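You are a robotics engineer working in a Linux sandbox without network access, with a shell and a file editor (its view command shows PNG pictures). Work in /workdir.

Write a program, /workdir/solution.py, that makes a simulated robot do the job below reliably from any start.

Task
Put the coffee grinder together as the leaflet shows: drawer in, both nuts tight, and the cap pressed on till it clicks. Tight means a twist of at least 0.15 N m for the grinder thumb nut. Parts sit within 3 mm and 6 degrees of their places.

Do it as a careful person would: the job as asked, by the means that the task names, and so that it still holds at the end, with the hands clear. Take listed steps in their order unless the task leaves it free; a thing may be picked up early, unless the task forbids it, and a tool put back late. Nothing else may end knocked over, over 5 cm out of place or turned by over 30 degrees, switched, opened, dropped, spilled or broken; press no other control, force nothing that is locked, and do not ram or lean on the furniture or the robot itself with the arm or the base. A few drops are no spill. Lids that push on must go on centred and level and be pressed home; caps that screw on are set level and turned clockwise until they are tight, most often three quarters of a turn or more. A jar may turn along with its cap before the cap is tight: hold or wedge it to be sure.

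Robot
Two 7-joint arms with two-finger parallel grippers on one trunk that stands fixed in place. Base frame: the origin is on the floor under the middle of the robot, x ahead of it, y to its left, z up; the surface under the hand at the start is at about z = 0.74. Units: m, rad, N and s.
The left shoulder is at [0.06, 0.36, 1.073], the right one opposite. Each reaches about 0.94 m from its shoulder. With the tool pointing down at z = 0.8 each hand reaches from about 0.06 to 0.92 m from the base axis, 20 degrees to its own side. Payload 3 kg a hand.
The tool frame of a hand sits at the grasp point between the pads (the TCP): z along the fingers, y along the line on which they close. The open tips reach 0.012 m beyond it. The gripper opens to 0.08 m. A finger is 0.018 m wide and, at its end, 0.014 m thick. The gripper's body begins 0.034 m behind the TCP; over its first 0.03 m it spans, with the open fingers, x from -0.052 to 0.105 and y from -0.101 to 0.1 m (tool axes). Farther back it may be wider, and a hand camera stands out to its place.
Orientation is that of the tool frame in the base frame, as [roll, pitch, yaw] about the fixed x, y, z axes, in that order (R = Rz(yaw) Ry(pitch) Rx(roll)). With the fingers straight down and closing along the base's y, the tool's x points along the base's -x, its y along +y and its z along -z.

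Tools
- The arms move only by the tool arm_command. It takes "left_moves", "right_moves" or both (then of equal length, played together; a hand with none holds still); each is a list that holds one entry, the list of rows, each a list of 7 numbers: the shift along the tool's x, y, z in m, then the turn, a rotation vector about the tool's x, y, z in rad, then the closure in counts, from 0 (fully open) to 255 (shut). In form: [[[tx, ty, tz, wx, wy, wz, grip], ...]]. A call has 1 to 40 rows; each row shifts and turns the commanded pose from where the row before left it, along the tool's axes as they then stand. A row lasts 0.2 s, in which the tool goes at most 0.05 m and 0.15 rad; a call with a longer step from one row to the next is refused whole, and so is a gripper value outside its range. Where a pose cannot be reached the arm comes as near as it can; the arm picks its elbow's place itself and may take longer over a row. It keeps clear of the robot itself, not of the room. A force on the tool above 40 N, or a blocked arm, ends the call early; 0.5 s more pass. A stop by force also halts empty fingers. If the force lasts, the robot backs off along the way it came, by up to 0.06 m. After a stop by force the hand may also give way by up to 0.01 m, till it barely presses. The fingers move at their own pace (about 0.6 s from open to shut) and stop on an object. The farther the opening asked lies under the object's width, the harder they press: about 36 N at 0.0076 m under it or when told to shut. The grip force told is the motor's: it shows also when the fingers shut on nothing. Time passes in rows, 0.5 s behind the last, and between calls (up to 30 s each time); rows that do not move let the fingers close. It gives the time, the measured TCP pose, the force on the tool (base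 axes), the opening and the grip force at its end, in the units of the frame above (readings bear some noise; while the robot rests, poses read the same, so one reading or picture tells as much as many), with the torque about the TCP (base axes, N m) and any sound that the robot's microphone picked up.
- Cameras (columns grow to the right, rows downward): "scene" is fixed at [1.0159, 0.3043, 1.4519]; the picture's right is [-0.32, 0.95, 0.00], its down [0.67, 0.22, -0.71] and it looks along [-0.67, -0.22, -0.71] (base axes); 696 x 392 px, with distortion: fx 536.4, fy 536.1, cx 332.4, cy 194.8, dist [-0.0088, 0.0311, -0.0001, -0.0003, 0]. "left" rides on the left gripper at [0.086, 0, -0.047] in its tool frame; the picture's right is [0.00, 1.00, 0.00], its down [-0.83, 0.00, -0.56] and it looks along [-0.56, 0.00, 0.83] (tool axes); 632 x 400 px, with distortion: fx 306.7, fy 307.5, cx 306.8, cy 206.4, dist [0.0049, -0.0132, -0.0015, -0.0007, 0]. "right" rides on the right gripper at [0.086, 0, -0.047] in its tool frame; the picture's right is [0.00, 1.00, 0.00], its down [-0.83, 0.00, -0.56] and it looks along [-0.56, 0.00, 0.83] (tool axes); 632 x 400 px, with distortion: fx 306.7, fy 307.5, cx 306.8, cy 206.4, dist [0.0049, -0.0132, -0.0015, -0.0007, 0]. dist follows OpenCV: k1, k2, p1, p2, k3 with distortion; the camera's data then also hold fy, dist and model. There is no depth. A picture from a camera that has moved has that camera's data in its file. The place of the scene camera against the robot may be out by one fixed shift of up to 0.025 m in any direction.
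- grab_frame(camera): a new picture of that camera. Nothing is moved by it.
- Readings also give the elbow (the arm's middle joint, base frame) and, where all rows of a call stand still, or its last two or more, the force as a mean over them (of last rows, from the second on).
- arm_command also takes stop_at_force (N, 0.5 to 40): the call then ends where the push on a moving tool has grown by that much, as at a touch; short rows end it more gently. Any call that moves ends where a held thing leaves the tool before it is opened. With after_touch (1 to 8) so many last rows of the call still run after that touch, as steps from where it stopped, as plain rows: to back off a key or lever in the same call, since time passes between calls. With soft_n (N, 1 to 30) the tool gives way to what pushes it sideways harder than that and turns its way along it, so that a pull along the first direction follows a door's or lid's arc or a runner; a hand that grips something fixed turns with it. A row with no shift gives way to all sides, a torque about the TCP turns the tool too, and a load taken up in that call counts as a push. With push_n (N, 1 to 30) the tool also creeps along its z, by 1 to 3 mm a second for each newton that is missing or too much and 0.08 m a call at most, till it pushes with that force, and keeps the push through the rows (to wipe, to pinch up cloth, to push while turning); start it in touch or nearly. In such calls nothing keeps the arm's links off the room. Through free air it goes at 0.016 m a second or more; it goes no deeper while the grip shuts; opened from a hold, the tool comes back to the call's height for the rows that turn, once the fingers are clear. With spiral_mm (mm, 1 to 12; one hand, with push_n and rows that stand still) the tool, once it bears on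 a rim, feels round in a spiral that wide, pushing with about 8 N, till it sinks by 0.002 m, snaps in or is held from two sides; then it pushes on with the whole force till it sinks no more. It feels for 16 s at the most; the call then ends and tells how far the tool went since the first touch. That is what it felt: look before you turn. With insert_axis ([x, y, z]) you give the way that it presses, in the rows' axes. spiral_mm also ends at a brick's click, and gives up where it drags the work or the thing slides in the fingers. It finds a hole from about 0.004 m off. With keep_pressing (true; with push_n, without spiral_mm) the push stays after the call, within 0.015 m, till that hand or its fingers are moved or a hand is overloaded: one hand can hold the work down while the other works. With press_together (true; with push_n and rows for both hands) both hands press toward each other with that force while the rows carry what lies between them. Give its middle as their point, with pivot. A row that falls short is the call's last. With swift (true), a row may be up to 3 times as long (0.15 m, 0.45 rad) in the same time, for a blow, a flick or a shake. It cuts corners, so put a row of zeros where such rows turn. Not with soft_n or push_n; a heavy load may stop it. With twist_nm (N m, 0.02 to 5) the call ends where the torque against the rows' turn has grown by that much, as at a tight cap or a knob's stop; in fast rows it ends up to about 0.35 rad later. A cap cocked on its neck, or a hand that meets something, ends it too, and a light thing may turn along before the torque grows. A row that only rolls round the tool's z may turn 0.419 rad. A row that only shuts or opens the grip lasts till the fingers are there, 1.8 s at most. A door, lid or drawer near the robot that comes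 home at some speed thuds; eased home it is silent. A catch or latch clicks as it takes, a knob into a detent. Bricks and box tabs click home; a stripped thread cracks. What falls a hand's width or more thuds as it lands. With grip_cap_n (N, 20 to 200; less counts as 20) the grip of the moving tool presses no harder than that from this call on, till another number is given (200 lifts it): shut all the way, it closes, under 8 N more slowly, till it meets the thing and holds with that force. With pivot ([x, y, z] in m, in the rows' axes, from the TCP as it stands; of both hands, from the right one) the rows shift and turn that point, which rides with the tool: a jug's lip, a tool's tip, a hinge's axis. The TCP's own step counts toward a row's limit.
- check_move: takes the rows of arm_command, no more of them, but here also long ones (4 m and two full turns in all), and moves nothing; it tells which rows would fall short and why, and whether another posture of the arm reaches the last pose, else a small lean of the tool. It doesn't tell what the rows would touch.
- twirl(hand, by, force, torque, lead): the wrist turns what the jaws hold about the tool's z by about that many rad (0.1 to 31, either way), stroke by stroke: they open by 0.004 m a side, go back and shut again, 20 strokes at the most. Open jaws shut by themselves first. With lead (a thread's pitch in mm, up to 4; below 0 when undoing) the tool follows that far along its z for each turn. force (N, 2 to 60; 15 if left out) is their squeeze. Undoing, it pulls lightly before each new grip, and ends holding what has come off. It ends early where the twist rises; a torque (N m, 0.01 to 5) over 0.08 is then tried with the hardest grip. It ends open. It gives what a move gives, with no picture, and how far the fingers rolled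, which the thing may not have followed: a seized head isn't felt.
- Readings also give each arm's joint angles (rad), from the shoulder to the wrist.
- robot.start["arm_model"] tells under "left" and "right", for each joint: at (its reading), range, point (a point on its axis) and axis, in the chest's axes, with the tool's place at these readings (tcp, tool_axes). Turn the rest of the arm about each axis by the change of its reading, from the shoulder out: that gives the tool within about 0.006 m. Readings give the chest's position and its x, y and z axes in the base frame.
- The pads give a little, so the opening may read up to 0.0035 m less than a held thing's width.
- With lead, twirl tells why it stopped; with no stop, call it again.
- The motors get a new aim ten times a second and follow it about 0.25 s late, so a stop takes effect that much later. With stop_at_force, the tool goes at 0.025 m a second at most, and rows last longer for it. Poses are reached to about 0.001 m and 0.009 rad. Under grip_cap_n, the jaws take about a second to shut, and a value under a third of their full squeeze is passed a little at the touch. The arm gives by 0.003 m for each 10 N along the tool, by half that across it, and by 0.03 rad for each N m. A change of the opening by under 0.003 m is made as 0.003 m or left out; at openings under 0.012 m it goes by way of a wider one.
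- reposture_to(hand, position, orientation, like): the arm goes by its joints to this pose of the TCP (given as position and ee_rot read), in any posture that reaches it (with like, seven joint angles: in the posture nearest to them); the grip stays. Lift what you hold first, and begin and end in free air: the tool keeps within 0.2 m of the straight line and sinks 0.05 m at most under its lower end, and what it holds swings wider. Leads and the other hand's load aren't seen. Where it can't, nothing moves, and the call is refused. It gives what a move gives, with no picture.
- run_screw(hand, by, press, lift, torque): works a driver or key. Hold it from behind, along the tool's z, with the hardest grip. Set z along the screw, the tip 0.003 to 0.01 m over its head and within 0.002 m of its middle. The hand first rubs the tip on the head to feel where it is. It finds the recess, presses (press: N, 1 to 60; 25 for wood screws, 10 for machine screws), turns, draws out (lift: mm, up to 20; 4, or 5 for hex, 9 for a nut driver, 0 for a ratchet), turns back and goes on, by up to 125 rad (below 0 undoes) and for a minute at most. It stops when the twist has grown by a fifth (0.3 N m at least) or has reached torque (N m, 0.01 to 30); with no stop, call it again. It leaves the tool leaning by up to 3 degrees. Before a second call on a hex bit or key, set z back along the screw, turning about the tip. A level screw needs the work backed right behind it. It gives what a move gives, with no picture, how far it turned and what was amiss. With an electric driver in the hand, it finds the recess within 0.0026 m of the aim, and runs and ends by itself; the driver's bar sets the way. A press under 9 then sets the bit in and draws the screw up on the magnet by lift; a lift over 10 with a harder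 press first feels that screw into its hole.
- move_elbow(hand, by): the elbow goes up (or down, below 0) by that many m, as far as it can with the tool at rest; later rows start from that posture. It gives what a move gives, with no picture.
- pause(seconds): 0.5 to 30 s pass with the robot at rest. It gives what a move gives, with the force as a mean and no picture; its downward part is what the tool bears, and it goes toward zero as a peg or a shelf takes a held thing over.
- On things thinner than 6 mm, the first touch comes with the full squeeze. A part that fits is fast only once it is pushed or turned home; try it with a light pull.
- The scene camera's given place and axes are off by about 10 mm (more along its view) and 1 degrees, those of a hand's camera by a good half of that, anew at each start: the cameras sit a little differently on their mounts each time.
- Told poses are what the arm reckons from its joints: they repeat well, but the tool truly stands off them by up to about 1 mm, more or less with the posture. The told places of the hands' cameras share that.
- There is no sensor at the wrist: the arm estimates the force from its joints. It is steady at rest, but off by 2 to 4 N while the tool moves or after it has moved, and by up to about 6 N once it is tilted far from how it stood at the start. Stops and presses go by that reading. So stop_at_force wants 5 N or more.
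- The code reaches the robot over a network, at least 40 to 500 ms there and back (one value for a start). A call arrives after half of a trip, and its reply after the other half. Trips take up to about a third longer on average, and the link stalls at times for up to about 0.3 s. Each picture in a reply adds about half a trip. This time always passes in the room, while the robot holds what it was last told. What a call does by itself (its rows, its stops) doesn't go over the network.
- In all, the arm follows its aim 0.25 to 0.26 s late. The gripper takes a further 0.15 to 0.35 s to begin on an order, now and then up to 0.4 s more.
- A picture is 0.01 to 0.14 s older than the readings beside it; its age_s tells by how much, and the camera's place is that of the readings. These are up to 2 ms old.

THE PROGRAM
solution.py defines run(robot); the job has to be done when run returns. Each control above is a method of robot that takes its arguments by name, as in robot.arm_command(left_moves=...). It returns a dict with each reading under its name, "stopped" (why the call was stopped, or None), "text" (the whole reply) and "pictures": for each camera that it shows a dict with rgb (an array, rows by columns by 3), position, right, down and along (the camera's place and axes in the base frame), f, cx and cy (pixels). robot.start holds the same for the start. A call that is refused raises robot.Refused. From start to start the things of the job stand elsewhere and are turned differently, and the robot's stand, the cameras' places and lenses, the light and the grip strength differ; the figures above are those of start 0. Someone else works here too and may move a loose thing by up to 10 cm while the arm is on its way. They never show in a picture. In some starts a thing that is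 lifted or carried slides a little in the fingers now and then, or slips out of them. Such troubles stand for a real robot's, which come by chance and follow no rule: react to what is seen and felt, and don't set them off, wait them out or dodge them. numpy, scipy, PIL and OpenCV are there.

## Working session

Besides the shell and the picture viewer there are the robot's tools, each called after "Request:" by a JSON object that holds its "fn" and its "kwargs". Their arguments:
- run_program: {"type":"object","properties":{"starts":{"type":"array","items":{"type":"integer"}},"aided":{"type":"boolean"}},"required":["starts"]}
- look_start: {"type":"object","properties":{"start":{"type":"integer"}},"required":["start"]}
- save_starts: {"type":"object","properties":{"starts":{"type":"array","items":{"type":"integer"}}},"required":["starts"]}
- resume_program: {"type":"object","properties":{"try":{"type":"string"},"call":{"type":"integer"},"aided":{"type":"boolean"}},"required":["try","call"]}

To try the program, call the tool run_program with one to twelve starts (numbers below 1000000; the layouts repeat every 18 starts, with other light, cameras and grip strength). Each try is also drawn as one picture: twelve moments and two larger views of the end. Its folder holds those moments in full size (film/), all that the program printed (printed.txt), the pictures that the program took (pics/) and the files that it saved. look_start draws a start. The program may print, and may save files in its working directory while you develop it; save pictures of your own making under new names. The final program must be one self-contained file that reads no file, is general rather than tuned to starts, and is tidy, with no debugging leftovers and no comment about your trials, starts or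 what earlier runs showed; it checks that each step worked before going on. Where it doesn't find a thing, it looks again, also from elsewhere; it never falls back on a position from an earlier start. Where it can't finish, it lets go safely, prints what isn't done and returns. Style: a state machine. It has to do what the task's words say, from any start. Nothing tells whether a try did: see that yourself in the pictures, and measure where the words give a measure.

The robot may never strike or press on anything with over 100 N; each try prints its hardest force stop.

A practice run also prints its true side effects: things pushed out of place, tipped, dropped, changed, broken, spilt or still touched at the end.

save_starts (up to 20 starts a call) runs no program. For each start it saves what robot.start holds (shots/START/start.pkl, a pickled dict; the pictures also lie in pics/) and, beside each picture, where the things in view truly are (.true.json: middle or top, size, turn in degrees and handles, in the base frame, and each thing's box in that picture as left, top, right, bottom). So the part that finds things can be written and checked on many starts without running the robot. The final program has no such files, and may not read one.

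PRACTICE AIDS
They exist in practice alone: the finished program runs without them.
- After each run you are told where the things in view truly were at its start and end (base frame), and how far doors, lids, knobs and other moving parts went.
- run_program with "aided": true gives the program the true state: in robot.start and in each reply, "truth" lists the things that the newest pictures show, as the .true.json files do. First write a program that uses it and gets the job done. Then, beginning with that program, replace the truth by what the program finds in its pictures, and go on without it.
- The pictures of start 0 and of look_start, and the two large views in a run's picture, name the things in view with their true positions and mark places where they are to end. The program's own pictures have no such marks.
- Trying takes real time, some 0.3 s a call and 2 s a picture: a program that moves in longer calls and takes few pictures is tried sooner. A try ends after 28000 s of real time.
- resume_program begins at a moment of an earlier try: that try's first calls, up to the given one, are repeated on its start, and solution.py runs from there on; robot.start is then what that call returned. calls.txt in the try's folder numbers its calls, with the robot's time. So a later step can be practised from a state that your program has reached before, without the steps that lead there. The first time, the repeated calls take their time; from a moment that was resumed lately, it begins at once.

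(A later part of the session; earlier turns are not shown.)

```bash
cd /workdir && sed -n 1,330p src/g_job.py
```

```text
# ---------------------------------------------------------------------------------------------
# The job
# ---------------------------------------------------------------------------------------------

# Survey pictures: the camera's x and y (m), the tool's heading and tilt (degrees).
SURVEY = {
    'right': ((0.30, -0.24, 0, 20), (0.45, 0.05, -50, 15), (0.55, -0.05, 90, 15),
              (0.76, -0.12, 150, 10)),
    'left': ((0.42, 0.2, -90, 15), (0.42, -0.12, -90, 20), (0.66, 0.14, -90, 15),
             (0.70, 0.0, -150, 10), (0.62, 0.0, 0, 10), (0.36, -0.15, 10, 15), (0.33, 0.08, 0, 20)),
}
SURVEY_HEIGHT = TABLE + 0.31
IN_HAND = leeway((0.6, 0.4, 0.15), (0.1, 0.5, 0.1))
ON_SEAT = leeway((0.4, 0.4, 2), (1, 1.5, 3))
IN_SLOT = leeway((0.4, 3, 0.3), (0.2, 0.2, 0.5))
AS_GUIDE = leeway((1, 1, 0.15), (0.6, 0.6, 2))
TOUCH = 6               # N
CAP_PRESS = 34          # N
TIGHT = 0.15            # N m
PITCH = 1 * MM
THREAD = 5.95 * MM      # a nut runs down this far before it begins to bear
TWIST_STEP = 0.18       # rad
TWISTS = 8              # the wrist's torque is noisy, and is taken as a mean over so many steps
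PATIENCE = 6            # mishaps borne in one step
NOT_HOME = 'it is not home yet'


class Job:
    """The state machine. Each state is a method that returns the next state, or None at the end."""

    def __init__(self, robot):
        self.arms = [Arm(robot, 'left'), Arm(robot, 'right')]
        self.arm = None         # the arm at work; the other one is parked
        self.scene = None
        self.plan = None
        self.origin = None      # where the held part was taken from
        self.goal = None        # where it is to stand on the table, if it is not bound for its seat
        self.hold = None        # its pose in the tool frame
        self.retries = 0        # how often it was offered to its seat in vain
        self.agenda = None      # moves on the table that come first; None till they are planned
        self.on_seat = False    # this step's part was let go at its seat
        self.fast = False       # and, if a nut or the cap, has come tight or clicked
        self.slack = 0.0        # how far a nut has yet to run down
        self.idle_twists = []   # what the wrist reads there while nothing resists it
        self.mishaps = []       # of this step

    def run(self, state=None):
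        state = state or self.survey
        while state is not None:
            note('state', state.__name__, self)
            try:
                state = state()
            except Trouble as trouble:
                print(f'{self.step.name}: {trouble}')
                self.mishaps.append(trouble)
                state = self.recover if len(self.mishaps) <= PATIENCE else self.give_up

    @property
    def done(self):
        return self.scene.fitted if self.scene else []

    @property
    def step(self):
        return STEPS[min(len(self.done), len(STEPS) - 1)]

    @property
    def kind(self):
        return kind_of(self.plan.name)

    @property
    def part(self):
        return self.scene.things[self.plan.name]

    # -- moving -------------------------------------------------------------------------------

    def unhindered(self, stopped):
        if stopped:
            raise Trouble(f'the move was stopped: {stopped}')

    def go(self, poses):
        """A move that nothing should get in the way of."""
        self.unhindered(self.arm.follow(poses))

    def use(self, arm):
        """Parks the other arm and makes this one the arm at work."""
        if arm is not self.arm:
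            if self.arm is not None:
                self.park()
            self.arm = arm

    def park(self):
        self.travel(tool_pose((0.35, self.arm.side * 0.62, 1.2), self.arm.side * 0.6))

    def travel(self, goal):
        """Takes the tool up, over everything on the way, and down to the goal."""
        arm = self.arm
        arm.raise_elbow()
        start = arm.aim
        way = np.array([start, *arm.swing(start, goal)])
        height = SURVEY_HEIGHT
        if self.scene is not None:
            points, held = np.vstack([HAND_CLOUD, finger_cloud(FULL_GAP), finger_cloud(0.03)]), []
            if self.hold is not None:
                points = np.vstack([points, place(self.hold, self.part.shape.cloud)])
                held = [self.plan.name]
            points = carried(way, points)
            lacking = self.scene.relief(*held).under(points, 12 * MM) + 0.02 - points[..., 2]
            height = (way[:, 2, 3] + lacking.max(1)).max()
        ends = [raised(pose, max(height - pose[2, 3], 0)) for pose in (start, goal)]
        step = 0.015 if self.hold is not None and self.kind == 'case' else 0.045
        stages = [start, *[ends[0]] * 2, *arm.swing(*ends), ends[1], goal]
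        self.go([p for a, b in zip(stages, stages[1:]) for p in straight(a, b, step, 3.2 * step)])
        if norm(arm.tool[:3, 3] - goal[:3, 3]) > 0.01:
            raise Trouble('the arm did not get to where it was sent')

    def feel(self, goal, step=4 * MM, force=TOUCH):
        """Moves to the goal till it touches something; returns how far short of it it ends."""
        arm = self.arm
        way = unit(goal[:3, 3] - arm.aim[:3, 3])
        offset = arm.aim[:3, 3] - arm.tool[:3, 3]
        stopped = arm.follow(straight(arm.aim, goal, step), stop_at_force=force)
        short = (goal[:3, 3] - offset - arm.tool[:3, 3]) @ way
        note('feel', short, stopped, arm)
        return short

    def rise(self, height):
        return self.feel(raised(self.arm.aim, height), 5 * MM, 8)

    def height(self):
        """How high the held part's foot is above the case's (mm)."""
        return ((self.arm.tool @ self.hold)[2, 3] - self.scene.case.position[2]) / MM

    def grope(self):
        """Feels for the hole in a spiral, and pushes the held part down into it."""
        arm = self.arm
        down = [float(value) for value in -arm.aim[2, :3]]
        arm.follow([arm.aim] * 2, push_n=7, spiral_mm=3, insert_axis=down)
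        arm.aim = arm.tool
        note('grope', self.height())

    def holds_part(self):
        return -4.5 * MM < self.arm.gap - self.plan.grip.width * MM < 2 * MM

    def check_hold(self):
        if not self.holds_part():
            raise Trouble(f'the {self.kind} is not in the fingers')

    def let_go(self, room=8):
        self.arm.set_gap(self.plan.grip.opening(room))
        self.part.pose = self.arm.tool @ self.hold
        self.hold = None

    # -- looking ------------------------------------------------------------------------------

    def look_round(self, arm):
        self.use(arm)
        arm.ask_gap(FULL_GAP)
        aside = place(level((0, 0, 0), 2.4 * len(self.mishaps)), np.array([0.025, 0, 0]))
        views = []
        for x, y, heading, tilt in SURVEY[arm.name]:
            spot = (x, y, SURVEY_HEIGHT) + aside * bool(self.mishaps)
            pose = tool_pose(spot, *np.radians([heading, tilt]))
            self.travel(shifted(pose, -pose[:3, :3] @ CAMERA * [1, 1, 0]))
            views.append(arm.look())
        return views

    def look_at(self, point, height):
        """Pictures of a point from this high above the table, from two sides."""
        headings = np.radians(np.arange(0, 360, 20))
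        ahead = (TABLE + height - point[2]) * 0.25 - CAMERA[0]
        poses = np.array([level((*point[:2], TABLE + height), heading)
                          @ tool_pose((-ahead, 0, 0), 0, 0.25) for heading in headings])
        relief = self.scene.relief(*([] if self.hold is None else [self.plan.name]))
        costs = arm_costs(self.arm, poses, relief) + hand_costs(poses, (FULL_GAP,), relief, relief)
        views = []
        while len(views) < 2 and np.isfinite(costs.min()):
            self.travel(poses[costs.argmin()])
            views.append(self.arm.look())
            if self.hold is not None:
                views[-1].foreground.append(Body(self.part.shape, views[-1].tool @ self.hold))
            costs[abs(wrap(headings - headings[costs.argmin()])) < 1.5] = np.inf
        if not views:
            raise Trouble('there is no place to look from')
        return views

    def sight(self):
        """Takes a picture, and measures in it how the held part sits in the fingers."""
        self.check_hold()
        view, part, scenery = self.arm.look(), self.part, self.scene.bodies()
        part.pose = view.tool @ self.hold
        pads = view.tool @ pose_of((0, 0, PAD_MIDDLE * MM))
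        refine([part], [view], scenery, IN_HAND, (1.5, 1, 0.7), pads)
        hold = inverse(view.tool) @ part.pose
        note('held', self.plan.name, part, [view], merit(part, [view], scenery), inverse(self.hold) @ hold)
        self.hold = hold
        return view

    def take_aim(self, guide='case'):
        """Measures the held part, the case and the guide in one picture."""
        scene, views = self.scene, [self.sight()]
        if not scene.track('case', views):
            raise Trouble('the case is not where it was')
        if guide != 'case':
            score, pose = scene.fit(guide, views, scene.things[guide].pose, AS_GUIDE, (2, 1.2, 0.7))
            if score > 0.5:
                scene.move(guide, pose)

    def seat(self, guide='case'):
        """Where the part of this step belongs, lined up with the top of its guide."""
        case = self.scene.case
        seat = level(place(case.pose, self.step.pose[:3, 3]), yaw_of(case.pose))
        if guide != 'case':
            body = self.scene.things[guide]
            seat[:2, 3] = place(body.pose, body.shape.solids[0].corners[:, 1].max() * UP)[:2]
        return seat

    def tool_for(self, pose):
        """The tool pose that brings the held part to this pose."""
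        return pose @ self.plan.put_turn @ inverse(self.hold)

    def find_on_seat(self, views):
        """Fits this step's part at its seat or short of it; False if the views don't show it."""
        scene, step = self.scene, self.step
        self.part.pose = scene.case.pose @ step.resting
        if not scene.track('case', views):
            raise Trouble('the case is not where it was')
        way, doubt, most = (UP, ON_SEAT, 18) if step.mouths else (np.array([0, -1, 0]), IN_SLOT, 60)
        fits = []
        for short in range(0, most, 3):
            pose = scene.case.pose @ shifted(step.resting, short * MM * way)
            score, pose = scene.fit(step.name, views, pose, doubt, (2.5, 1.5, 0.8))
            fits.append((score - 0.005 * min(short, 15), pose))
        score, self.part.pose = best_of(fits)
        return score > CONVINCING

    # -- states -------------------------------------------------------------------------------

    def survey(self):
        """Looks over the whole table with both hands' cameras."""
        if self.arm is None:
            for self.arm in self.arms[::-1]:
                self.go([raised(self.arm.aim, max(SURVEY_HEIGHT + 0.03 - self.arm.aim[2, 3], 0))])
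        arms = self.arms[::-1] if self.scene is None else self.by_readiness()
        views = [view for arm in arms for view in self.look_round(arm)]
        if self.scene is None:
            self.scene = Scene(views)
        else:
            self.scene.take_stock(views)
        self.agenda = None
        return self.choose

    def by_readiness(self):
        return sorted(self.arms, key=lambda arm: arm is not self.arm)

    def choose(self):
        """Plans the next move: one on the table that makes room, or this step's part to its seat."""
        scene, step, arms = self.scene, self.step, self.by_readiness()
        self.plan, self.goal, self.retries, self.on_seat, self.fast = None, None, 0, False, False
        for name in ('case', step.name):
            if name not in scene.things:
                raise Trouble(f'the {kind_of(name)} was not found')
        if self.agenda is None:
            self.agenda = [] if self.done else plan_workplace(scene, arms)
        if not self.agenda:
            self.plan = plan_step(step, scene.things, scene.ground, arms)
            aside = None if self.plan else plan_aside(step, scene.things, scene.things, scene, arms)
            self.agenda = [(step.name, aside[1])] if aside else []
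        if self.agenda:
            name, self.goal = self.agenda.pop(0)
            self.plan = plan_table_move(name, scene.things, scene.ground, self.goal, arms)
        if self.plan is None:
            raise Trouble('no way was found to take the part to its seat')
        return self.pick

    def pick(self):
        """Lines the open fingers up on the part by sight, grips it and lifts it."""
        plan, scene, arm = self.plan, self.scene, self.plan.arm
        self.use(arm)
        before = self.part.pose

        def standing():
            part = self.part
            yaw = yaw_of(part.pose if part.shape.period else before)
            return level(part.position, yaw) @ plan.pick_turn

        arm.ask_gap(plan.grip.opening(14))
        self.travel(raised(standing() @ plan.grasp, HOVER))
        for _ in range(3):
            views, last = [arm.look()], self.part.position
            if not scene.find_near(plan.name, views, 0.03):
                raise Trouble(f'the {self.kind} is not where it was')
            note('shift', (self.part.position - last) * 1e3)
            if norm(self.part.position - before[:3, 3]) > 7 * MM:
                raise Trouble(f'the {self.kind} has moved')
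            if norm(self.part.position - last) < 2 * MM:
                break
        grasp = standing() @ plan.grasp
        clear = self.part.cloud[:, 2].max() + 0.02 - grasp[2, 3]
        self.go([raised(grasp, np.clip(clear, 0.02, HOVER - 0.01))])
        if self.feel(grasp, 5 * MM) > 2 * MM:
            raise Trouble(f'the fingers met something on the way to the {self.kind}')
        views.append(arm.look())
        if not scene.track(plan.name, views):
            raise Trouble(f'the {self.kind} is not between the fingers')
        miss = (inverse(arm.aim) @ standing() @ plan.grasp)[:3, 3]
        note('miss', miss)
        if norm(miss) > 1.5 * MM:
            self.feel(standing() @ plan.grasp)
        arm.set_gap(0)
        self.origin = standing()
        self.hold = inverse(arm.look().tool) @ self.origin
        self.hold[1, 3] = inverse(plan.grasp)[1, 3]
        self.check_hold()
        self.go(straight(arm.aim, raised(arm.aim, 0.02), 0.007))
        return self.delivery()

    def delivery(self):
        if self.goal is not None:
            return self.set_down
        return self.slide_in if self.kind == 'drawer' else self.insert

    def set_down(self):
        """Stands the held thing on the table."""
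        self.travel(self.tool_for(raised(self.goal, 0.03)))
        self.sight()
        if self.feel(self.tool_for(raised(self.goal, 0.004)), 5 * MM) > 8 * MM:
            raise Trouble(f'something is in the way of the {self.kind}')
        self.feel(self.tool_for(raised(self.goal, -0.001)), 2 * MM)
```

```bash
cd /workdir && sed -n 330,610p src/g_job.py; cat x_log.py
```

```text
        self.feel(self.tool_for(raised(self.goal, -0.001)), 2 * MM)
        self.let_go()
        self.part.pose = self.goal @ self.plan.put_turn
        self.go([raised(self.arm.aim, HOVER)])
        if not self.scene.find_near(self.plan.name, [self.arm.look()], 0.03):
            raise Trouble(f'the {self.kind} is not where it was set down')
        return self.survey if self.retries else self.choose

    def slide_in(self):
        """Slides the drawer into the case, as far as the fingers can hold it."""
        def drawer_at(out, lift=DRAWER_LIFT):
            return self.tool_for(self.seat() @ pose_of((0, -out, lift)))

        self.travel(drawer_at(-0.07, 0.15))      # from lower down, the drawer hides the case
        self.take_aim()
        self.travel(drawer_at(DRAWER_OUT, 0.03))
        if self.feel(drawer_at(DRAWER_OUT), 5 * MM) > 2 * MM:
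            raise Trouble('the drawer met something before the case')
        self.sight()
        self.feel(drawer_at(DRAWER_OUT - 3 * MM))
        if self.feel(drawer_at(drawer_stop(self.plan.grasp))) > 3 * MM:
            self.feel(drawer_at(DRAWER_OUT))
            raise Trouble('the drawer does not go into the case')
        self.let_go()
        self.on_seat = True
        self.go([raised(self.arm.aim, HOVER)])
        return self.push_drawer

    def push_drawer(self):
        """Pushes the drawer home by its knob, with shut fingers."""
        seat = self.seat()
        out = -place(inverse(seat), self.part.position)[1]
        cost, arm, push = plan_push(seat, out, self.scene.relief('drawer'), self.by_readiness())
        if not np.isfinite(cost):
            raise Trouble('there is no room to push the drawer')

        def fingers_at(out, height=0.0):
            return seat @ pose_of((0, -out, height)) @ push

        self.use(arm)
        arm.ask_gap(0)
        self.travel(fingers_at(out + PUSH_ROOM, HOVER))
        if self.feel(fingers_at(out + PUSH_ROOM), 5 * MM) > 5 * MM:
            raise Trouble('the fingers met something before the drawer')
        self.feel(fingers_at(4 * MM))
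        self.feel(fingers_at(-2 * MM), 1 * MM, 5)
        self.go([fingers_at(0.015), fingers_at(0.015, HOVER)])
        arm.set_gap(FULL_GAP)
        return self.check

    def insert(self):
        """Lowers the held part over or into each of its guides, and on to its seat."""
        step, scene = self.step, self.scene

        def part_at(height):
            return self.tool_for(raised(self.seat(guide), (height - step.seat[2]) * MM))

        mouth, guide = step.mouths[0]
        self.arm.heard = ''
        tallest = max(scene.things[name].cloud[:, 2].max() for name in ['case', *self.done])
        self.travel(part_at(max(mouth + 30, (tallest - TABLE) / MM + 12)))
        self.take_aim(guide)
        end = step.seat[2] + self.plan.drop / MM
        for mouth, guide in step.mouths:
            if self.height() < mouth - 3:
                continue
            if self.feel(part_at(mouth + 5), 5 * MM) > 2 * MM:
                raise Trouble(f'the {self.kind} met something above its seat')
            self.take_aim('case' if guide == 'spindle' else guide)
            self.feel(part_at(mouth + 1.5), 2 * MM)
            self.feel(part_at(max(mouth - 6, end)), 1.5 * MM)
            note('entered', self.height())
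            if self.height() > mouth - 2.5:
                self.grope()
            if self.height() > mouth - 2.5:
                raise Trouble(f'the {self.kind} does not go on to its guide')
        if self.kind == 'cap':
            self.press_down()
        elif self.kind != 'nut':
            self.feel(raised(self.arm.aim, (end - self.height()) * MM))
            if self.height() > end + 2:
                raise Trouble(f'the {self.kind} sticks above its seat')
        if self.kind == 'bridge':   # its play is taken up against the way the crank tips the spindle
            self.feel(shifted(self.arm.aim, -1.6 * MM * scene.case.pose[:3, 0]), 1 * MM)
        self.check_hold()
        self.let_go(6.5)
        self.on_seat = True
        if self.kind == 'nut':
            self.slack, self.idle_twists = THREAD, []
            return self.run_down
        self.rise(0.03)
        return self.check

    def press_down(self):
        """Presses straight down on the cap, listening for its click, and eases off again."""
        arm = self.arm
        self.feel(raised(arm.aim, -0.024), 1.5 * MM, CAP_PRESS)
        self.fast = 'snap' in arm.heard or 'click' in arm.heard
        note('pressed', self.fast, arm.heard)
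        self.go([arm.tool])

    def press_cap(self):
        """Presses the cap home with shut fingers."""
        arm, relief = self.arm, self.scene.relief()
        top = place(self.part.pose, 16 * MM * UP) + 12 * MM * UP
        tools = np.array([tool_pose(top, heading) for heading in np.radians(np.arange(0, 360, 15))])
        tool = tools[(arm_costs(arm, tools, relief) + hand_costs(
            raised(tools, 2 * MM), (0,), relief, relief)).argmin()]
        arm.ask_gap(0)
        self.travel(raised(tool, 0.02))
        self.feel(raised(tool, -4 * MM), 2 * MM)
        self.press_down()
        self.rise(0.03)
        arm.set_gap(GRIPS['cap'].opening(14))
        return self.check

    def wrist_round(self):
        """Tool poses on the seated nut, in clockwise order, through which the wrist can roll."""
        arm, point = self.arm, place(self.seat(), 16 * MM * UP)
        bearing = arm.polar(tool_pose(point))[0]
        rolls = np.arange(*arm.limits[6] + [0.4, -0.4], TWIST_STEP)[::-arm.side]
        tools = np.array([tool_pose(point, bearing + arm.side * roll) for roll in rolls])
        relief = self.scene.relief('case', self.plan.name, *self.done)
        costs = arm_costs(arm, tools, relief) + hand_costs(tools, (0.04,), relief, relief)
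        runs = np.flatnonzero(np.diff(np.r_[0, np.isfinite(costs), 0])).reshape(-1, 2)
        if not len(runs) or np.diff(runs).max() < 3:
            raise Trouble('there is no room to turn the nut')
        return tools[slice(*runs[np.diff(runs).argmax()])]

    def regrip(self, tool, gap):
        """Lets go of the nut and rolls back to this pose; the next move takes it at this gap."""
        arm = self.arm
        arm.ask_gap(GRIPS['nut'].opening(6.5))
        if norm(arm.tool[:3, 3] - tool[:3, 3]) > 6 * MM:
            self.travel(raised(tool, 0.03))
            if self.feel(tool) > 2 * MM:
                raise Trouble('the fingers met something on the way to the nut')
        else:
            self.unhindered(arm.roll(arm.side * (arm.polar(arm.aim)[2] - arm.polar(tool)[2])))
        self.idle_twists.append(arm.read('moment')[2])
        arm.aim = arm.tool
        self.go([tool])
        arm.ask_gap(gap)

    def run_down(self):
        """Spins the nut down its stud in long strokes, with a grip that slips before it does harm."""
        arm, tools = self.arm, self.wrist_round()
        count = int(np.ceil(2 * np.pi * self.slack / PITCH / (TWIST_STEP * (len(tools) - 1))))
        advance = self.slack / count
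        for _ in range(count):
            self.regrip(raised(tools[0], self.slack), GRIPS['nut'].opening(-1.5))
            self.unhindered(arm.roll(2 * np.pi * advance / PITCH, 0.7 * advance))
            self.check_hold()
            self.slack -= advance
            self.idle_twists.append(arm.read('moment')[2])
            note('stroke', arm.tool[:3, 3] * 1e3, arm.read('wrist_force'), arm.read('moment') * 100, arm.read('grip_force'))
        return self.tighten

    def case_turned(self):
        """How far the case has gone round clockwise with the nut since it was last seen."""
        scene, stud, views = self.scene, self.seat(), [self.arm.look()]
        fits = []
        for turn in np.arange(4) * TWIST_STEP / 3:
            pose = stud @ level((0, 0, 0), -turn) @ inverse(self.step.pose)
            score, pose = scene.fit('case', views, pose, STANDING, (2.5, 1.5, 0.8))
            fits.append((score - 0.3 * turn, pose))
        score, pose = best_of(fits)
        turn = wrap(yaw_of(stud) - yaw_of(pose)) if score > CONVINCING else 0
        if turn > np.radians(2):
            scene.move('case', pose)
        return turn

    def tighten(self):
        """Twists the nut with the hardest grip, a little at a time and with the case in view, till
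        the wrist feels it bear or it takes the case along."""
        arm, tools = self.arm, self.wrist_round()
        count = min(TWISTS, len(tools) - 1)
        cameras = carried(tools, CAMERA[None])[count // 2:count // 2 - count, 0]
        start = tools[norm(cameras - self.scene.case.position).argmax()]
        twists = []
        while not self.fast and len(twists) < 3 * TWISTS:
            if len(twists) % count == 0:
                self.regrip(start, 0)
            self.unhindered(arm.roll(TWIST_STEP))
            self.check_hold()
            twists.append(arm.read('moment')[2] - np.mean(self.idle_twists))
            turned = self.case_turned()
            self.fast = turned > np.radians(2) or sum(twists[-TWISTS:]) > TWISTS * TIGHT
            note('twist', round(twists[-1], 2), round(np.degrees(turned), 1), arm.tool[:3, 3] * 1e3, arm.read('wrist_force'), arm.read('grip_force'))
        arm.ask_gap(GRIPS['nut'].opening(14))
        self.go([arm.aim])
        self.rise(0.03)
        return self.check

    def check(self):
        """Makes sure by sight that this step's part sits where it belongs."""
        scene, step = self.scene, self.step
        if not self.find_on_seat([self.arm.look()]):
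            if not self.find_on_seat(self.look_at(self.part.middle, 0.24)):
                self.on_seat = False
                raise Trouble(f'the {self.kind} is not at its seat')
        off = inverse(scene.case.pose @ step.resting) @ self.part.pose
        note('check', step.name, self.fast, off)
        turn = np.degrees(turn_of(off))
        seated = (norm(off[:3, 3]) < 2.8 * MM and norm(turn[:2]) < 6
                  and (abs(turn[2]) < 4 or not self.part.shape.period))
        unproven = self.kind in ('nut', 'cap') and not self.fast
        if not seated or unproven and self.mishaps.count(NOT_HOME) < 2:
            return self.amend
        if unproven:
            print(f'{step.name}: it sits at its seat, but gave no sign of being fast')
        self.part.pose = scene.case.pose @ step.resting
        scene.fitted.append(step.name)
        self.mishaps, self.on_seat = [], False
        return self.choose if len(self.done) < len(STEPS) else self.finish

    def amend(self):
        """Goes at a part again that is at its seat but not home."""
        print(f'{self.step.name}: {NOT_HOME}')
        self.mishaps.append(NOT_HOME)
        if len(self.mishaps) > PATIENCE:
            return self.give_up
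        above = self.part.position[2] - self.seat()[2, 3]
        self.slack, self.fast = np.clip(above - PITCH, max(self.slack, PITCH), THREAD), False
        ways = {'drawer': self.push_drawer, 'nut': self.run_down, 'cap': self.press_cap}
        return ways.get(self.kind, self.choose)

    def get_clear(self):
        """Lifts the hand straight up, with the part if it is still held and comes along."""
        if self.hold is not None and not self.holds_part():
            self.let_go(14)
            self.on_seat = self.goal is None and norm((self.part.pose - self.seat())[:2, 3]) < 0.1
        elif self.hold is None and self.on_seat and self.holds_part():
            self.arm.set_gap(self.plan.grip.opening(8))
        if self.rise(0.05) > 0.02 and self.hold is not None:
            self.let_go()
            self.on_seat = self.goal is None
            self.rise(0.05)

    def recover(self):
        """Gets clear after a mishap and looks again before going on."""
        self.get_clear()
        if self.hold is None and not self.on_seat:
            return self.survey
        if self.goal is not None:
            self.goal, self.plan.put_turn, self.retries = self.origin, np.eye(4), 1
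            return self.set_down
        before = self.scene.case.pose
        found = self.scene.find_near('case', self.look_at(self.scene.case.middle, 0.33), 0.11)
        if self.hold is None:
            self.on_seat = found
            return self.check if found else self.survey
        self.retries += 1
        if not found or self.retries > 2 or norm(self.scene.case.position - before[:3, 3]) > 0.01:
            self.goal, self.plan.put_turn = self.origin, np.eye(4)
        return self.delivery()

    def give_up(self):
        """Puts back what is held, takes the hands clear and tells what is left undone."""
        print('Not done:', ', '.join(step.name for step in STEPS[len(self.done):]))
        with contextlib.suppress(Trouble):
            self.get_clear()
            if self.hold is not None:
                self.goal, self.plan.put_turn = self.origin, np.eye(4)
                self.set_down()
        if self.hold is not None:
            with contextlib.suppress(Trouble):
                self.feel(raised(self.arm.aim, TABLE - self.arm.aim[2, 3]), 5 * MM)
                self.let_go()
        return self.finish

    def finish(self):
        with contextlib.suppress(Trouble):
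            self.park()


def run(robot):
    Job(robot).run()
import pickle, time, traceback, os
np.set_printoptions(precision=1, suppress=True, linewidth=170)
_IMS = []; _NOTES = []; _JOB = [None]; _PACKED = {}
def _pack(v):
    if v not in _PACKED: _PACKED[v] = dict({k: x for k, x in vars(v).items() if k not in ('image', 'rgb', 'features', 'eye', 'foreground')}, png=cv2.imencode('.png', v.rgb)[1], correction=v.eye.correction, white=v.eye.white, gap=2 * (v.foreground[0].shape.solids[3].low[1] + .0015))
    return _PACKED[v]
def _six(T): return str(np.r_[T[:3, 3] * 1e3, np.degrees(turn_of(T))])
def _crop(v, b, tag):
    P, _ = b.shape.edges(place(inverse(b.pose), v.pose[:3, 3])); P = place(b.pose, P); uv = v.project(P[v.sees(P, [b])])
    if len(uv) < 3: return
    lo = np.clip(uv.min(0) - 15, 0, None).astype(int); hi = np.minimum(uv.max(0) + 15, v.size).astype(int); sc = min(3, 310 / (hi - lo)[0], 230 / (hi - lo)[1])
    im = cv2.resize(v.rgb[lo[1]:hi[1], lo[0]:hi[0], ::-1], None, fx=sc, fy=sc, interpolation=cv2.INTER_CUBIC); im = (255 * (im / 255.) ** 0.7).astype(np.uint8)
    for u in (uv - lo + .5) * sc - .5: cv2.circle(im, tuple(np.round(u * 16).astype(int)), 10, (255, 0, 255), -1, cv2.LINE_AA, 4)
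    out = np.zeros((232, 312, 3), np.uint8); out[:im.shape[0], :im.shape[1]] = im; cv2.putText(out, tag, (2, 226), 0, .45, (0, 255, 255), 1); _IMS.append(out)
_LOG = open('log.txt', 'w'); _CALLS = []; _T0 = time.time()
def _p(*a):
    print(len(_CALLS), *a, file=_LOG, flush=True)
_SEEN = set(); _TRUTH = [None]
_TN = {'case': 'grinder case', 'drawer': 'grounds drawer', 'ring': 'grinding ring', 'spindle': 'grinder spindle', 'hopper': 'brass hopper', 'bridge': 'green bridge', 'spacer': 'black spacer', 'crank': 'grinder crank', 'nut': 'grinder thumb nut', 'cap': 'red dome cap', 'block': 'spindle block'}
def _true(name, b):
    T = _TRUTH[0]
    if not T: return ''
    T = [t for t in (T['things'] if isinstance(T, dict) else T) if t['name'] == _TN[kind_of(name)]]
    if not T: return '| unseen'
    t = min(T, key=lambda t: norm(t['centre'] - b.middle))
    return '| true-mine %s tilt %s' % ((t['centre'] - b.middle) * 1e3, t.get('tilt')) + (' dyaw %.1f' % np.degrees(wrap(np.radians(t['yaw']) - yaw_of(b.pose))) if b.shape.period else '')
def note(what, *a):
    try: _note(what, *a)
    except Exception: traceback.print_exc(file=_LOG)
def _note(what, *a):
    if what in ('search', 'fit', 'held'):
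        if what == 'search' and a[3] < .3: return
        _p(' ', what, a[0], '%.2f' % a[3], _six(a[4]) if what == 'held' else _six(a[1].pose), _true(a[0], a[1]) if what != 'search' else '')
        if what != 'search': _NOTES.append(dict(call=len(_CALLS), what=what, name=a[0], pose=a[1].pose.copy(), score=a[3], views=[_pack(v) for v in a[2]], things={n: b.pose.copy() for n, b in _JOB[0].scene.things.items()}))
        if what != 'search' and (len(_CALLS), a[0]) not in _SEEN: _SEEN.add((len(_CALLS), a[0])); _crop(a[2][-1], a[1], '%d %s %s %.2f' % (len(_CALLS), what, a[0], a[3]))
    elif what == 'state':
        j = _JOB[0] = a[1]; _p('==', a[0], j.plan.name if j.plan else '', 't', j.arm.reading['t'] if j.arm else 0, 'real', round(time.time() - _T0))
        if a[0] == 'pick': p = j.plan; _p('  plan', p.arm.name, 'tilt %.0f drop %.0f cost %.1f' % (np.degrees(np.arccos(-p.grasp[2, 2])), p.drop * 1e3, p.cost), '' if j.goal is None else _six(j.goal))
        if SNAP and j.scene and a[0] in ('pick', 'insert', 'tighten', 'run_down', 'press_cap', 'slide_in', 'push_drawer', 'choose', 'recover', 'check', 'set_down'): _snap(j, a[0])
    elif what == 'feel': _p('  feel short %.1f' % (a[0] * 1e3), 'STOP' if a[1] else '', a[2].read('wrist_force'), 'gap %.1f' % (a[2].gap * 1e3), 'z %.1f' % (a[2].tool[2, 3] * 1e3 - 740))
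    elif what == 'check': _p('  CHECK', a[0], a[1], _six(a[2]))
    elif what == 'miss': _p('  miss', a[0] * 1e3)
    elif what in ('foresee', 'place'): pass
    else: _p(' ', what, *a)
SNAP = True
def _snap(j, state):
    sc = j.scene
    d = dict(state=state, things={n: b.pose for n, b in sc.things.items()}, leaflet=sc.leaflet.pose, fitted=sc.fitted, ground=cv2.imencode('.png', ((sc.ground.heights - TABLE) * 1e4).astype(np.uint16))[1], table=cv2.imencode('.png', sc.table)[1],
             arms=[dict(aim=a.aim, closure=a.closure, eye=vars(a.eye)) for a in j.arms], arm=j.arms.index(j.arm),
             plan=j.plan and dict(vars(j.plan), arm=j.arms.index(j.plan.arm), grip=vars(j.plan.grip)), model=_MODEL,
             rest={k: v for k, v in vars(j).items() if k not in ('arms', 'arm', 'scene', 'step', 'plan')}); d['rest']['mishaps'] = [str(m) for m in j.mishaps]
    os.makedirs('snaps', exist_ok=True); pickle.dump(d, open('snaps/%03d_%s.pkl' % (len(_CALLS), state), 'wb'))
class _Robot:
    def __init__(s, r): s._r = r; s.start = r.start; s.Refused = r.Refused
    def __getattr__(s, n):
        def f(**k):
            r = getattr(s._r, n)(**k); _CALLS.append((n, k, {a: b for a, b in r.items() if a != 'pictures'}))
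            _TRUTH[0] = r.get('truth') or _TRUTH[0]
            extra = [l for l in r['text'].splitlines() if not l.startswith(('t:', 'left', 'right', 'chest', 'truth'))]
            extra = [e for e in extra if 'changed by as much as was asked' not in e and not e.startswith('stops so far')]
            if n != 'grab_frame' and extra: _p('    text:', *[e[:260] for e in extra])
            return r
        return f
_run = run
def print(*a, file=None, **k):
    import builtins
    builtins.print(*a, file=file, **k)
    if file is None: _p('!!!!', *a)
RESUME = None
def run(robot):
    global _MODEL
    robot = _Robot(robot)
    try:
        if RESUME is None:
            _MODEL = robot.start['arm_model']; _run(robot)
        else:
            d = pickle.loads(RESUME); _MODEL = d['model']; robot.start = dict(robot.start, arm_model=_MODEL); j = Job(robot); _CALLS.extend([None] * RESUME_AT)
            sc = j.scene = Scene.__new__(Scene); sc.things = {n: Body(SHAPES[kind_of(n)], p) for n, p in d['things'].items()}; sc.fitted = d['fitted']
            sc.leaflet = Body(Shape([Box(None, both(210), (-1, 0), (0, 306))], 2 * np.pi), d['leaflet']); sc.table = cv2.imdecode(d['table'], -1); sc.ground = Relief((TABLE + cv2.imdecode(d['ground'], -1) / 1e4).astype(np.float32))
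            for a, x in zip(j.arms, d['arms']): a.aim, a.closure, a.eye = x['aim'], x['closure'], Eye(**x['eye'])
            j.arm = j.arms[d['arm']]; j.plan = d['plan'] and Plan(**dict(d['plan'], arm=j.arms[d['plan']['arm']], grip=Grip(**d['plan']['grip']))); vars(j).update(d['rest'])
            j.run(getattr(j, d['state']))
    except Exception:
        traceback.print_exc(); traceback.print_exc(file=_LOG)
    finally:
        _p('END real', round(time.time() - _T0)); _LOG.close(); pickle.dump(_CALLS, open('calls.pkl', 'wb')); pickle.dump(_NOTES, open('notes.pkl', 'wb'))
        for k in range(0, len(_IMS), 30):
            I = _IMS[k:k + 30]; I += [I[0] * 0] * (-len(I) % 6); cv2.imwrite('fits%d.png' % (k // 30), np.vstack([np.hstack(I[i:i + 6]) for i in range(0, len(I), 6)]))
```

```bash
cd /workdir && cat src/e_scene.py
```

```text
# ---------------------------------------------------------------------------------------------
# What is known of the table
# ---------------------------------------------------------------------------------------------

# The things in the order in which they are searched for, the most striking first.
THINGS = ('case', 'hopper', 'drawer', 'bridge', 'block', 'spindle', 'crank', 'ring', 'cap',
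          'spacer', 'nut 1', 'nut 2')
REST_HEIGHT, BLOCK_FLOOR = 12 * MM, 6 * MM
STANDING = leeway((30, 30, 0.15), (0.05, 0.05, 30))
ON_TABLE = leeway((30, 30, 0.05), (0.02, 0.02, 30))
CONVINCING = 0.36       # the least merit at which a thing counts as seen


def merit(body, views, scenery):
    """How sure it is that the body is where its pose says (0 to 1)."""
    edges, paint, count = agreement(body, views, scenery)
    return edges * paint * min(1.0, count / 20)


def best_of(fits):
    return max(fits, key=lambda fit: fit[0])


class Relief:
    """The height of whatever stands on the table, on a grid."""

    CELL, CORNER, SIZE = 1.5 * MM, (0.05, -0.64), (680, 760)

    def __init__(self, heights):
        self.heights = heights
        self.widened = {}

    @classmethod
    def points(cls):
        return grid(*[c + cls.CELL * np.arange(n) for c, n in zip(cls.CORNER, cls.SIZE)], [TABLE])[:, :, 0]

    @classmethod
    def cells(cls, points):
        return tuple(((points[..., i] - corner) / cls.CELL + 0.5).astype(np.int32).clip(0, size - 1)
                     for i, (corner, size) in enumerate(zip(cls.CORNER, cls.SIZE)))

    def plus(self, bodies):
        heights = self.heights.copy()
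        for body in bodies:
            cloud = body.cloud
            np.maximum.at(heights, self.cells(cloud), cloud[:, 2].astype(np.float32))
        return Relief(heights)

    def under(self, points, margin):
        """The greatest height within the margin of each point."""
        if margin not in self.widened:
            self.widened[margin] = cv2.dilate(self.heights, disc(margin))
        rows, columns = self.cells(points)
        return self.widened[margin].take(rows * self.SIZE[1] + columns)


def disc(radius):
    return cv2.getStructuringElement(cv2.MORPH_ELLIPSE, (2 * round(radius / Relief.CELL) + 1,) * 2)


class Scene:
    """The things found so far, the parts already fitted, and the bare table between them."""

    def __init__(self, views):
        self.leaflet = find_leaflet(calibrate(views), views)
        self.things = {}
        self.fitted = []
        self.ground = None      # relief of the leaflet and of things that are no part of the job
        self.table = None       # where on the relief's grid the table top is
        balance_white(views, [self.leaflet])
        for _ in range(2):      # the things found serve to calibrate the cameras further
            self.take_stock(views)
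            refine(self.bodies('rest'), views, self.bodies(), ON_TABLE, (3, 2.5, 1.5, 1), mounts=True)

    @property
    def case(self):
        return self.things['case']

    def bodies(self, *left_out):
        return [body for name, body in self.things.items() if name not in left_out]

    def relief(self, *left_out):
        return self.ground.plus(self.bodies(*left_out))

    def behind_leaflet(self, points):
        """Points in a level frame at the leaflet's foot, with y counted backward."""
        return place(inverse(level(self.leaflet.position, yaw_of(self.leaflet.pose))), points) * [1, -1, 1]

    def riders(self, name):
        """The fitted parts that go wherever this thing goes."""
        return self.fitted if name == 'case' else []

    def take_stock(self, views):
        """Finds anew everything that is not fitted to the case."""
        sweep = Sweep(views, WORK_AREA, [self.leaflet])
        before, self.things = self.things, {}
        for name in THINGS:
            _, pose = (0, None) if name in self.fitted else self.search(name, sweep, 6)
            if pose is not None:
                self.things[name] = Body(SHAPES[kind_of(name)], pose)
                for step in STEPS[:len(self.riders(name))]:
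                    self.things[step.name] = Body(SHAPES[kind_of(step.name)], pose @ step.resting)
        bridge = self.things.get('bridge')
        if bridge is not None and abs(bridge.position[2] - TABLE - REST_HEIGHT) < 4 * MM:
            self.things['rest'] = Body(SHAPES['rest'], raised(bridge.pose, -REST_HEIGHT))
        elif 'rest' in before:
            self.things['rest'] = before['rest']
        self.map_table(views)

    def search(self, name, sweep, count, heights=None):
        """The merit and the pose of the best match of a loose thing in the sweep, or 0 and None."""
        shape = assembly(len(self.fitted)) if name == 'case' else SHAPES[kind_of(name)]
        scenery = [self.leaflet, *self.bodies(name, *self.riders(name))]
        others = self.bodies(name, 'rest', *self.riders(name))
        taken = cKDTree(np.vstack([self.leaflet.position, *[b.cloud[::3] for b in others]])[:, :2])

        def allowed(points):
            behind = self.behind_leaflet(points)
            free = np.isinf(taken.query(points[..., :2], distance_upper_bound=5 * MM)[0])
            return free & ((abs(behind[..., 0]) > 0.21) | (behind[..., 1] < 0))

        poses = []
        if name == 'spindle' and 'block' in self.things:
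            poses.append(raised(self.things['block'].pose, BLOCK_FLOOR))
        for height in heights or ((REST_HEIGHT, 0) if name == 'bridge' else (0,)):
            resting = Body(shape, level((TABLE + height) * UP))
            poses += sweep.best_poses(resting, allowed, count, shape.period)
        if name == 'case':      # its front and back look much alike
            poses = [pose @ level((0, 0, 0), turn) for pose in poses[:2] for turn in (0, np.pi)]
        fits = [(0, None)]

        def weigh(poses):
            for pose in poses:
                if max(score for score, _ in fits) < 0.62 or name == 'case':
                    body = Body(shape, pose)
                    refine([body], sweep.views, scenery)
                    score = merit(body, sweep.views, scenery)
                    note('search', name, body, sweep.views, score)
                    fits.append((score, raised(body.pose, pose[2, 3] - body.position[2])))
            return best_of(fits)

        score, pose = weigh(poses)
        if 0.25 < score < 0.62:     # it may have settled on the wrong one of two parallel edges
            score, pose = weigh([pose @ pose_of(side * 4 * MM * axis)
                                 for axis in np.eye(3)[:2] for side in (-1, 1)])
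        return (score, pose) if score > CONVINCING else (0, None)

    def map_table(self, views):
        """Notes where the table top is, and what stands on it besides the job's things."""
        points = Relief.points()
        coarse = points[::3, ::3].reshape(-1, 3)
        scenery = [self.leaflet, *self.bodies()]
        bare, seen = np.zeros(len(coarse)), np.zeros(len(coarse))
        for view in views:
            sees = view.sees(coarse, scenery)
            if sees.any():
                colours = np.concatenate([view.colours(part) for part in np.array_split(coarse[sees], 4)])
                bare[sees] += (colours.max(1) < 1.3 * colours.min(1)) & (abs(colours.mean(1) - 0.85) < 0.55)
                seen += sees
        bare, other = (cv2.resize(mask.reshape(points[::3, ::3].shape[:2]).astype(np.uint8), points.shape[1::-1])
                       for mask in (bare > 0.5 * seen, (bare < 0.25 * seen) & (seen > 1)))
        count, patches = cv2.connectedComponents(cv2.morphologyEx(bare, cv2.MORPH_OPEN, disc(6 * MM)))
        largest = patches == 1 + np.bincount(patches.ravel(), minlength=2)[1:].argmax()
        self.table = np.zeros(bare.shape, np.uint8)
        if count > 1:
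            cv2.fillConvexPoly(self.table, cv2.convexHull(cv2.findNonZero(largest.astype(np.uint8))), 1)
        flat = Relief(np.full(bare.shape, TABLE, np.float32))
        known = flat.plus(self.bodies()).under(points, 12 * MM) > TABLE + MM
        clutter = cv2.morphologyEx(other & cv2.erode(self.table, disc(9 * MM)) & ~known, cv2.MORPH_OPEN, disc(3 * MM))
        behind = self.behind_leaflet(points)
        top = self.leaflet.cloud[:, 2].max() - TABLE
        slope = np.clip(behind[..., 1] * self.leaflet.pose[2, 2] / self.leaflet.pose[2, 1], 0, top)
        slope *= abs(behind[..., 0]) < np.where(behind[..., 1] < 0.16, 0.215, 0.35)
        self.ground = Relief((TABLE + np.maximum(slope, 0.025 * clutter)).astype(np.float32))

    def fit(self, name, views, pose, doubt, reaches):
        """Fits a thing to the views, beginning at this pose; returns its merit and its pose."""
        body, scenery = Body(SHAPES[kind_of(name)], pose), self.bodies(name)
        refine([body], views, scenery, doubt, reaches)
        score = merit(body, views, scenery)
        note('fit', name, body, views, score)
        return score, body.pose

    def find_near(self, name, views, reach):
        """Looks for a loose thing within reach of where it was; False if it isn't there."""
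        known = self.things[name]
        score, pose = self.fit(name, views, known.pose, FLAT, (4, 2.5, 1.5, 1))
        if score < 0.55 and name != 'spindle':
            span = reach + known.shape.radius
            area = [(centre - span, centre + span) for centre in known.middle[:2]]
            other = self.search(name, Sweep(views, area), 3, [known.position[2] - TABLE])
            score, pose = best_of([(score, pose), other])
        if score > CONVINCING:
            self.move(name, pose)
        return score > CONVINCING

    def track(self, name, views):
        """Fits a standing thing to close views; False if they don't bear it out."""
        known = self.things[name]
        upright = level(known.position, yaw_of(known.pose))
        score, pose = self.fit(name, views, upright, STANDING, (2.5, 1.5, 0.8))
        if score > CONVINCING:
            self.move(name, pose)
        return score > CONVINCING

    def move(self, name, pose):
        change = pose @ inverse(self.things[name].pose)
        for part in [name, *self.riders(name)]:
            self.things[part].pose = change @ self.things[part].pose
```

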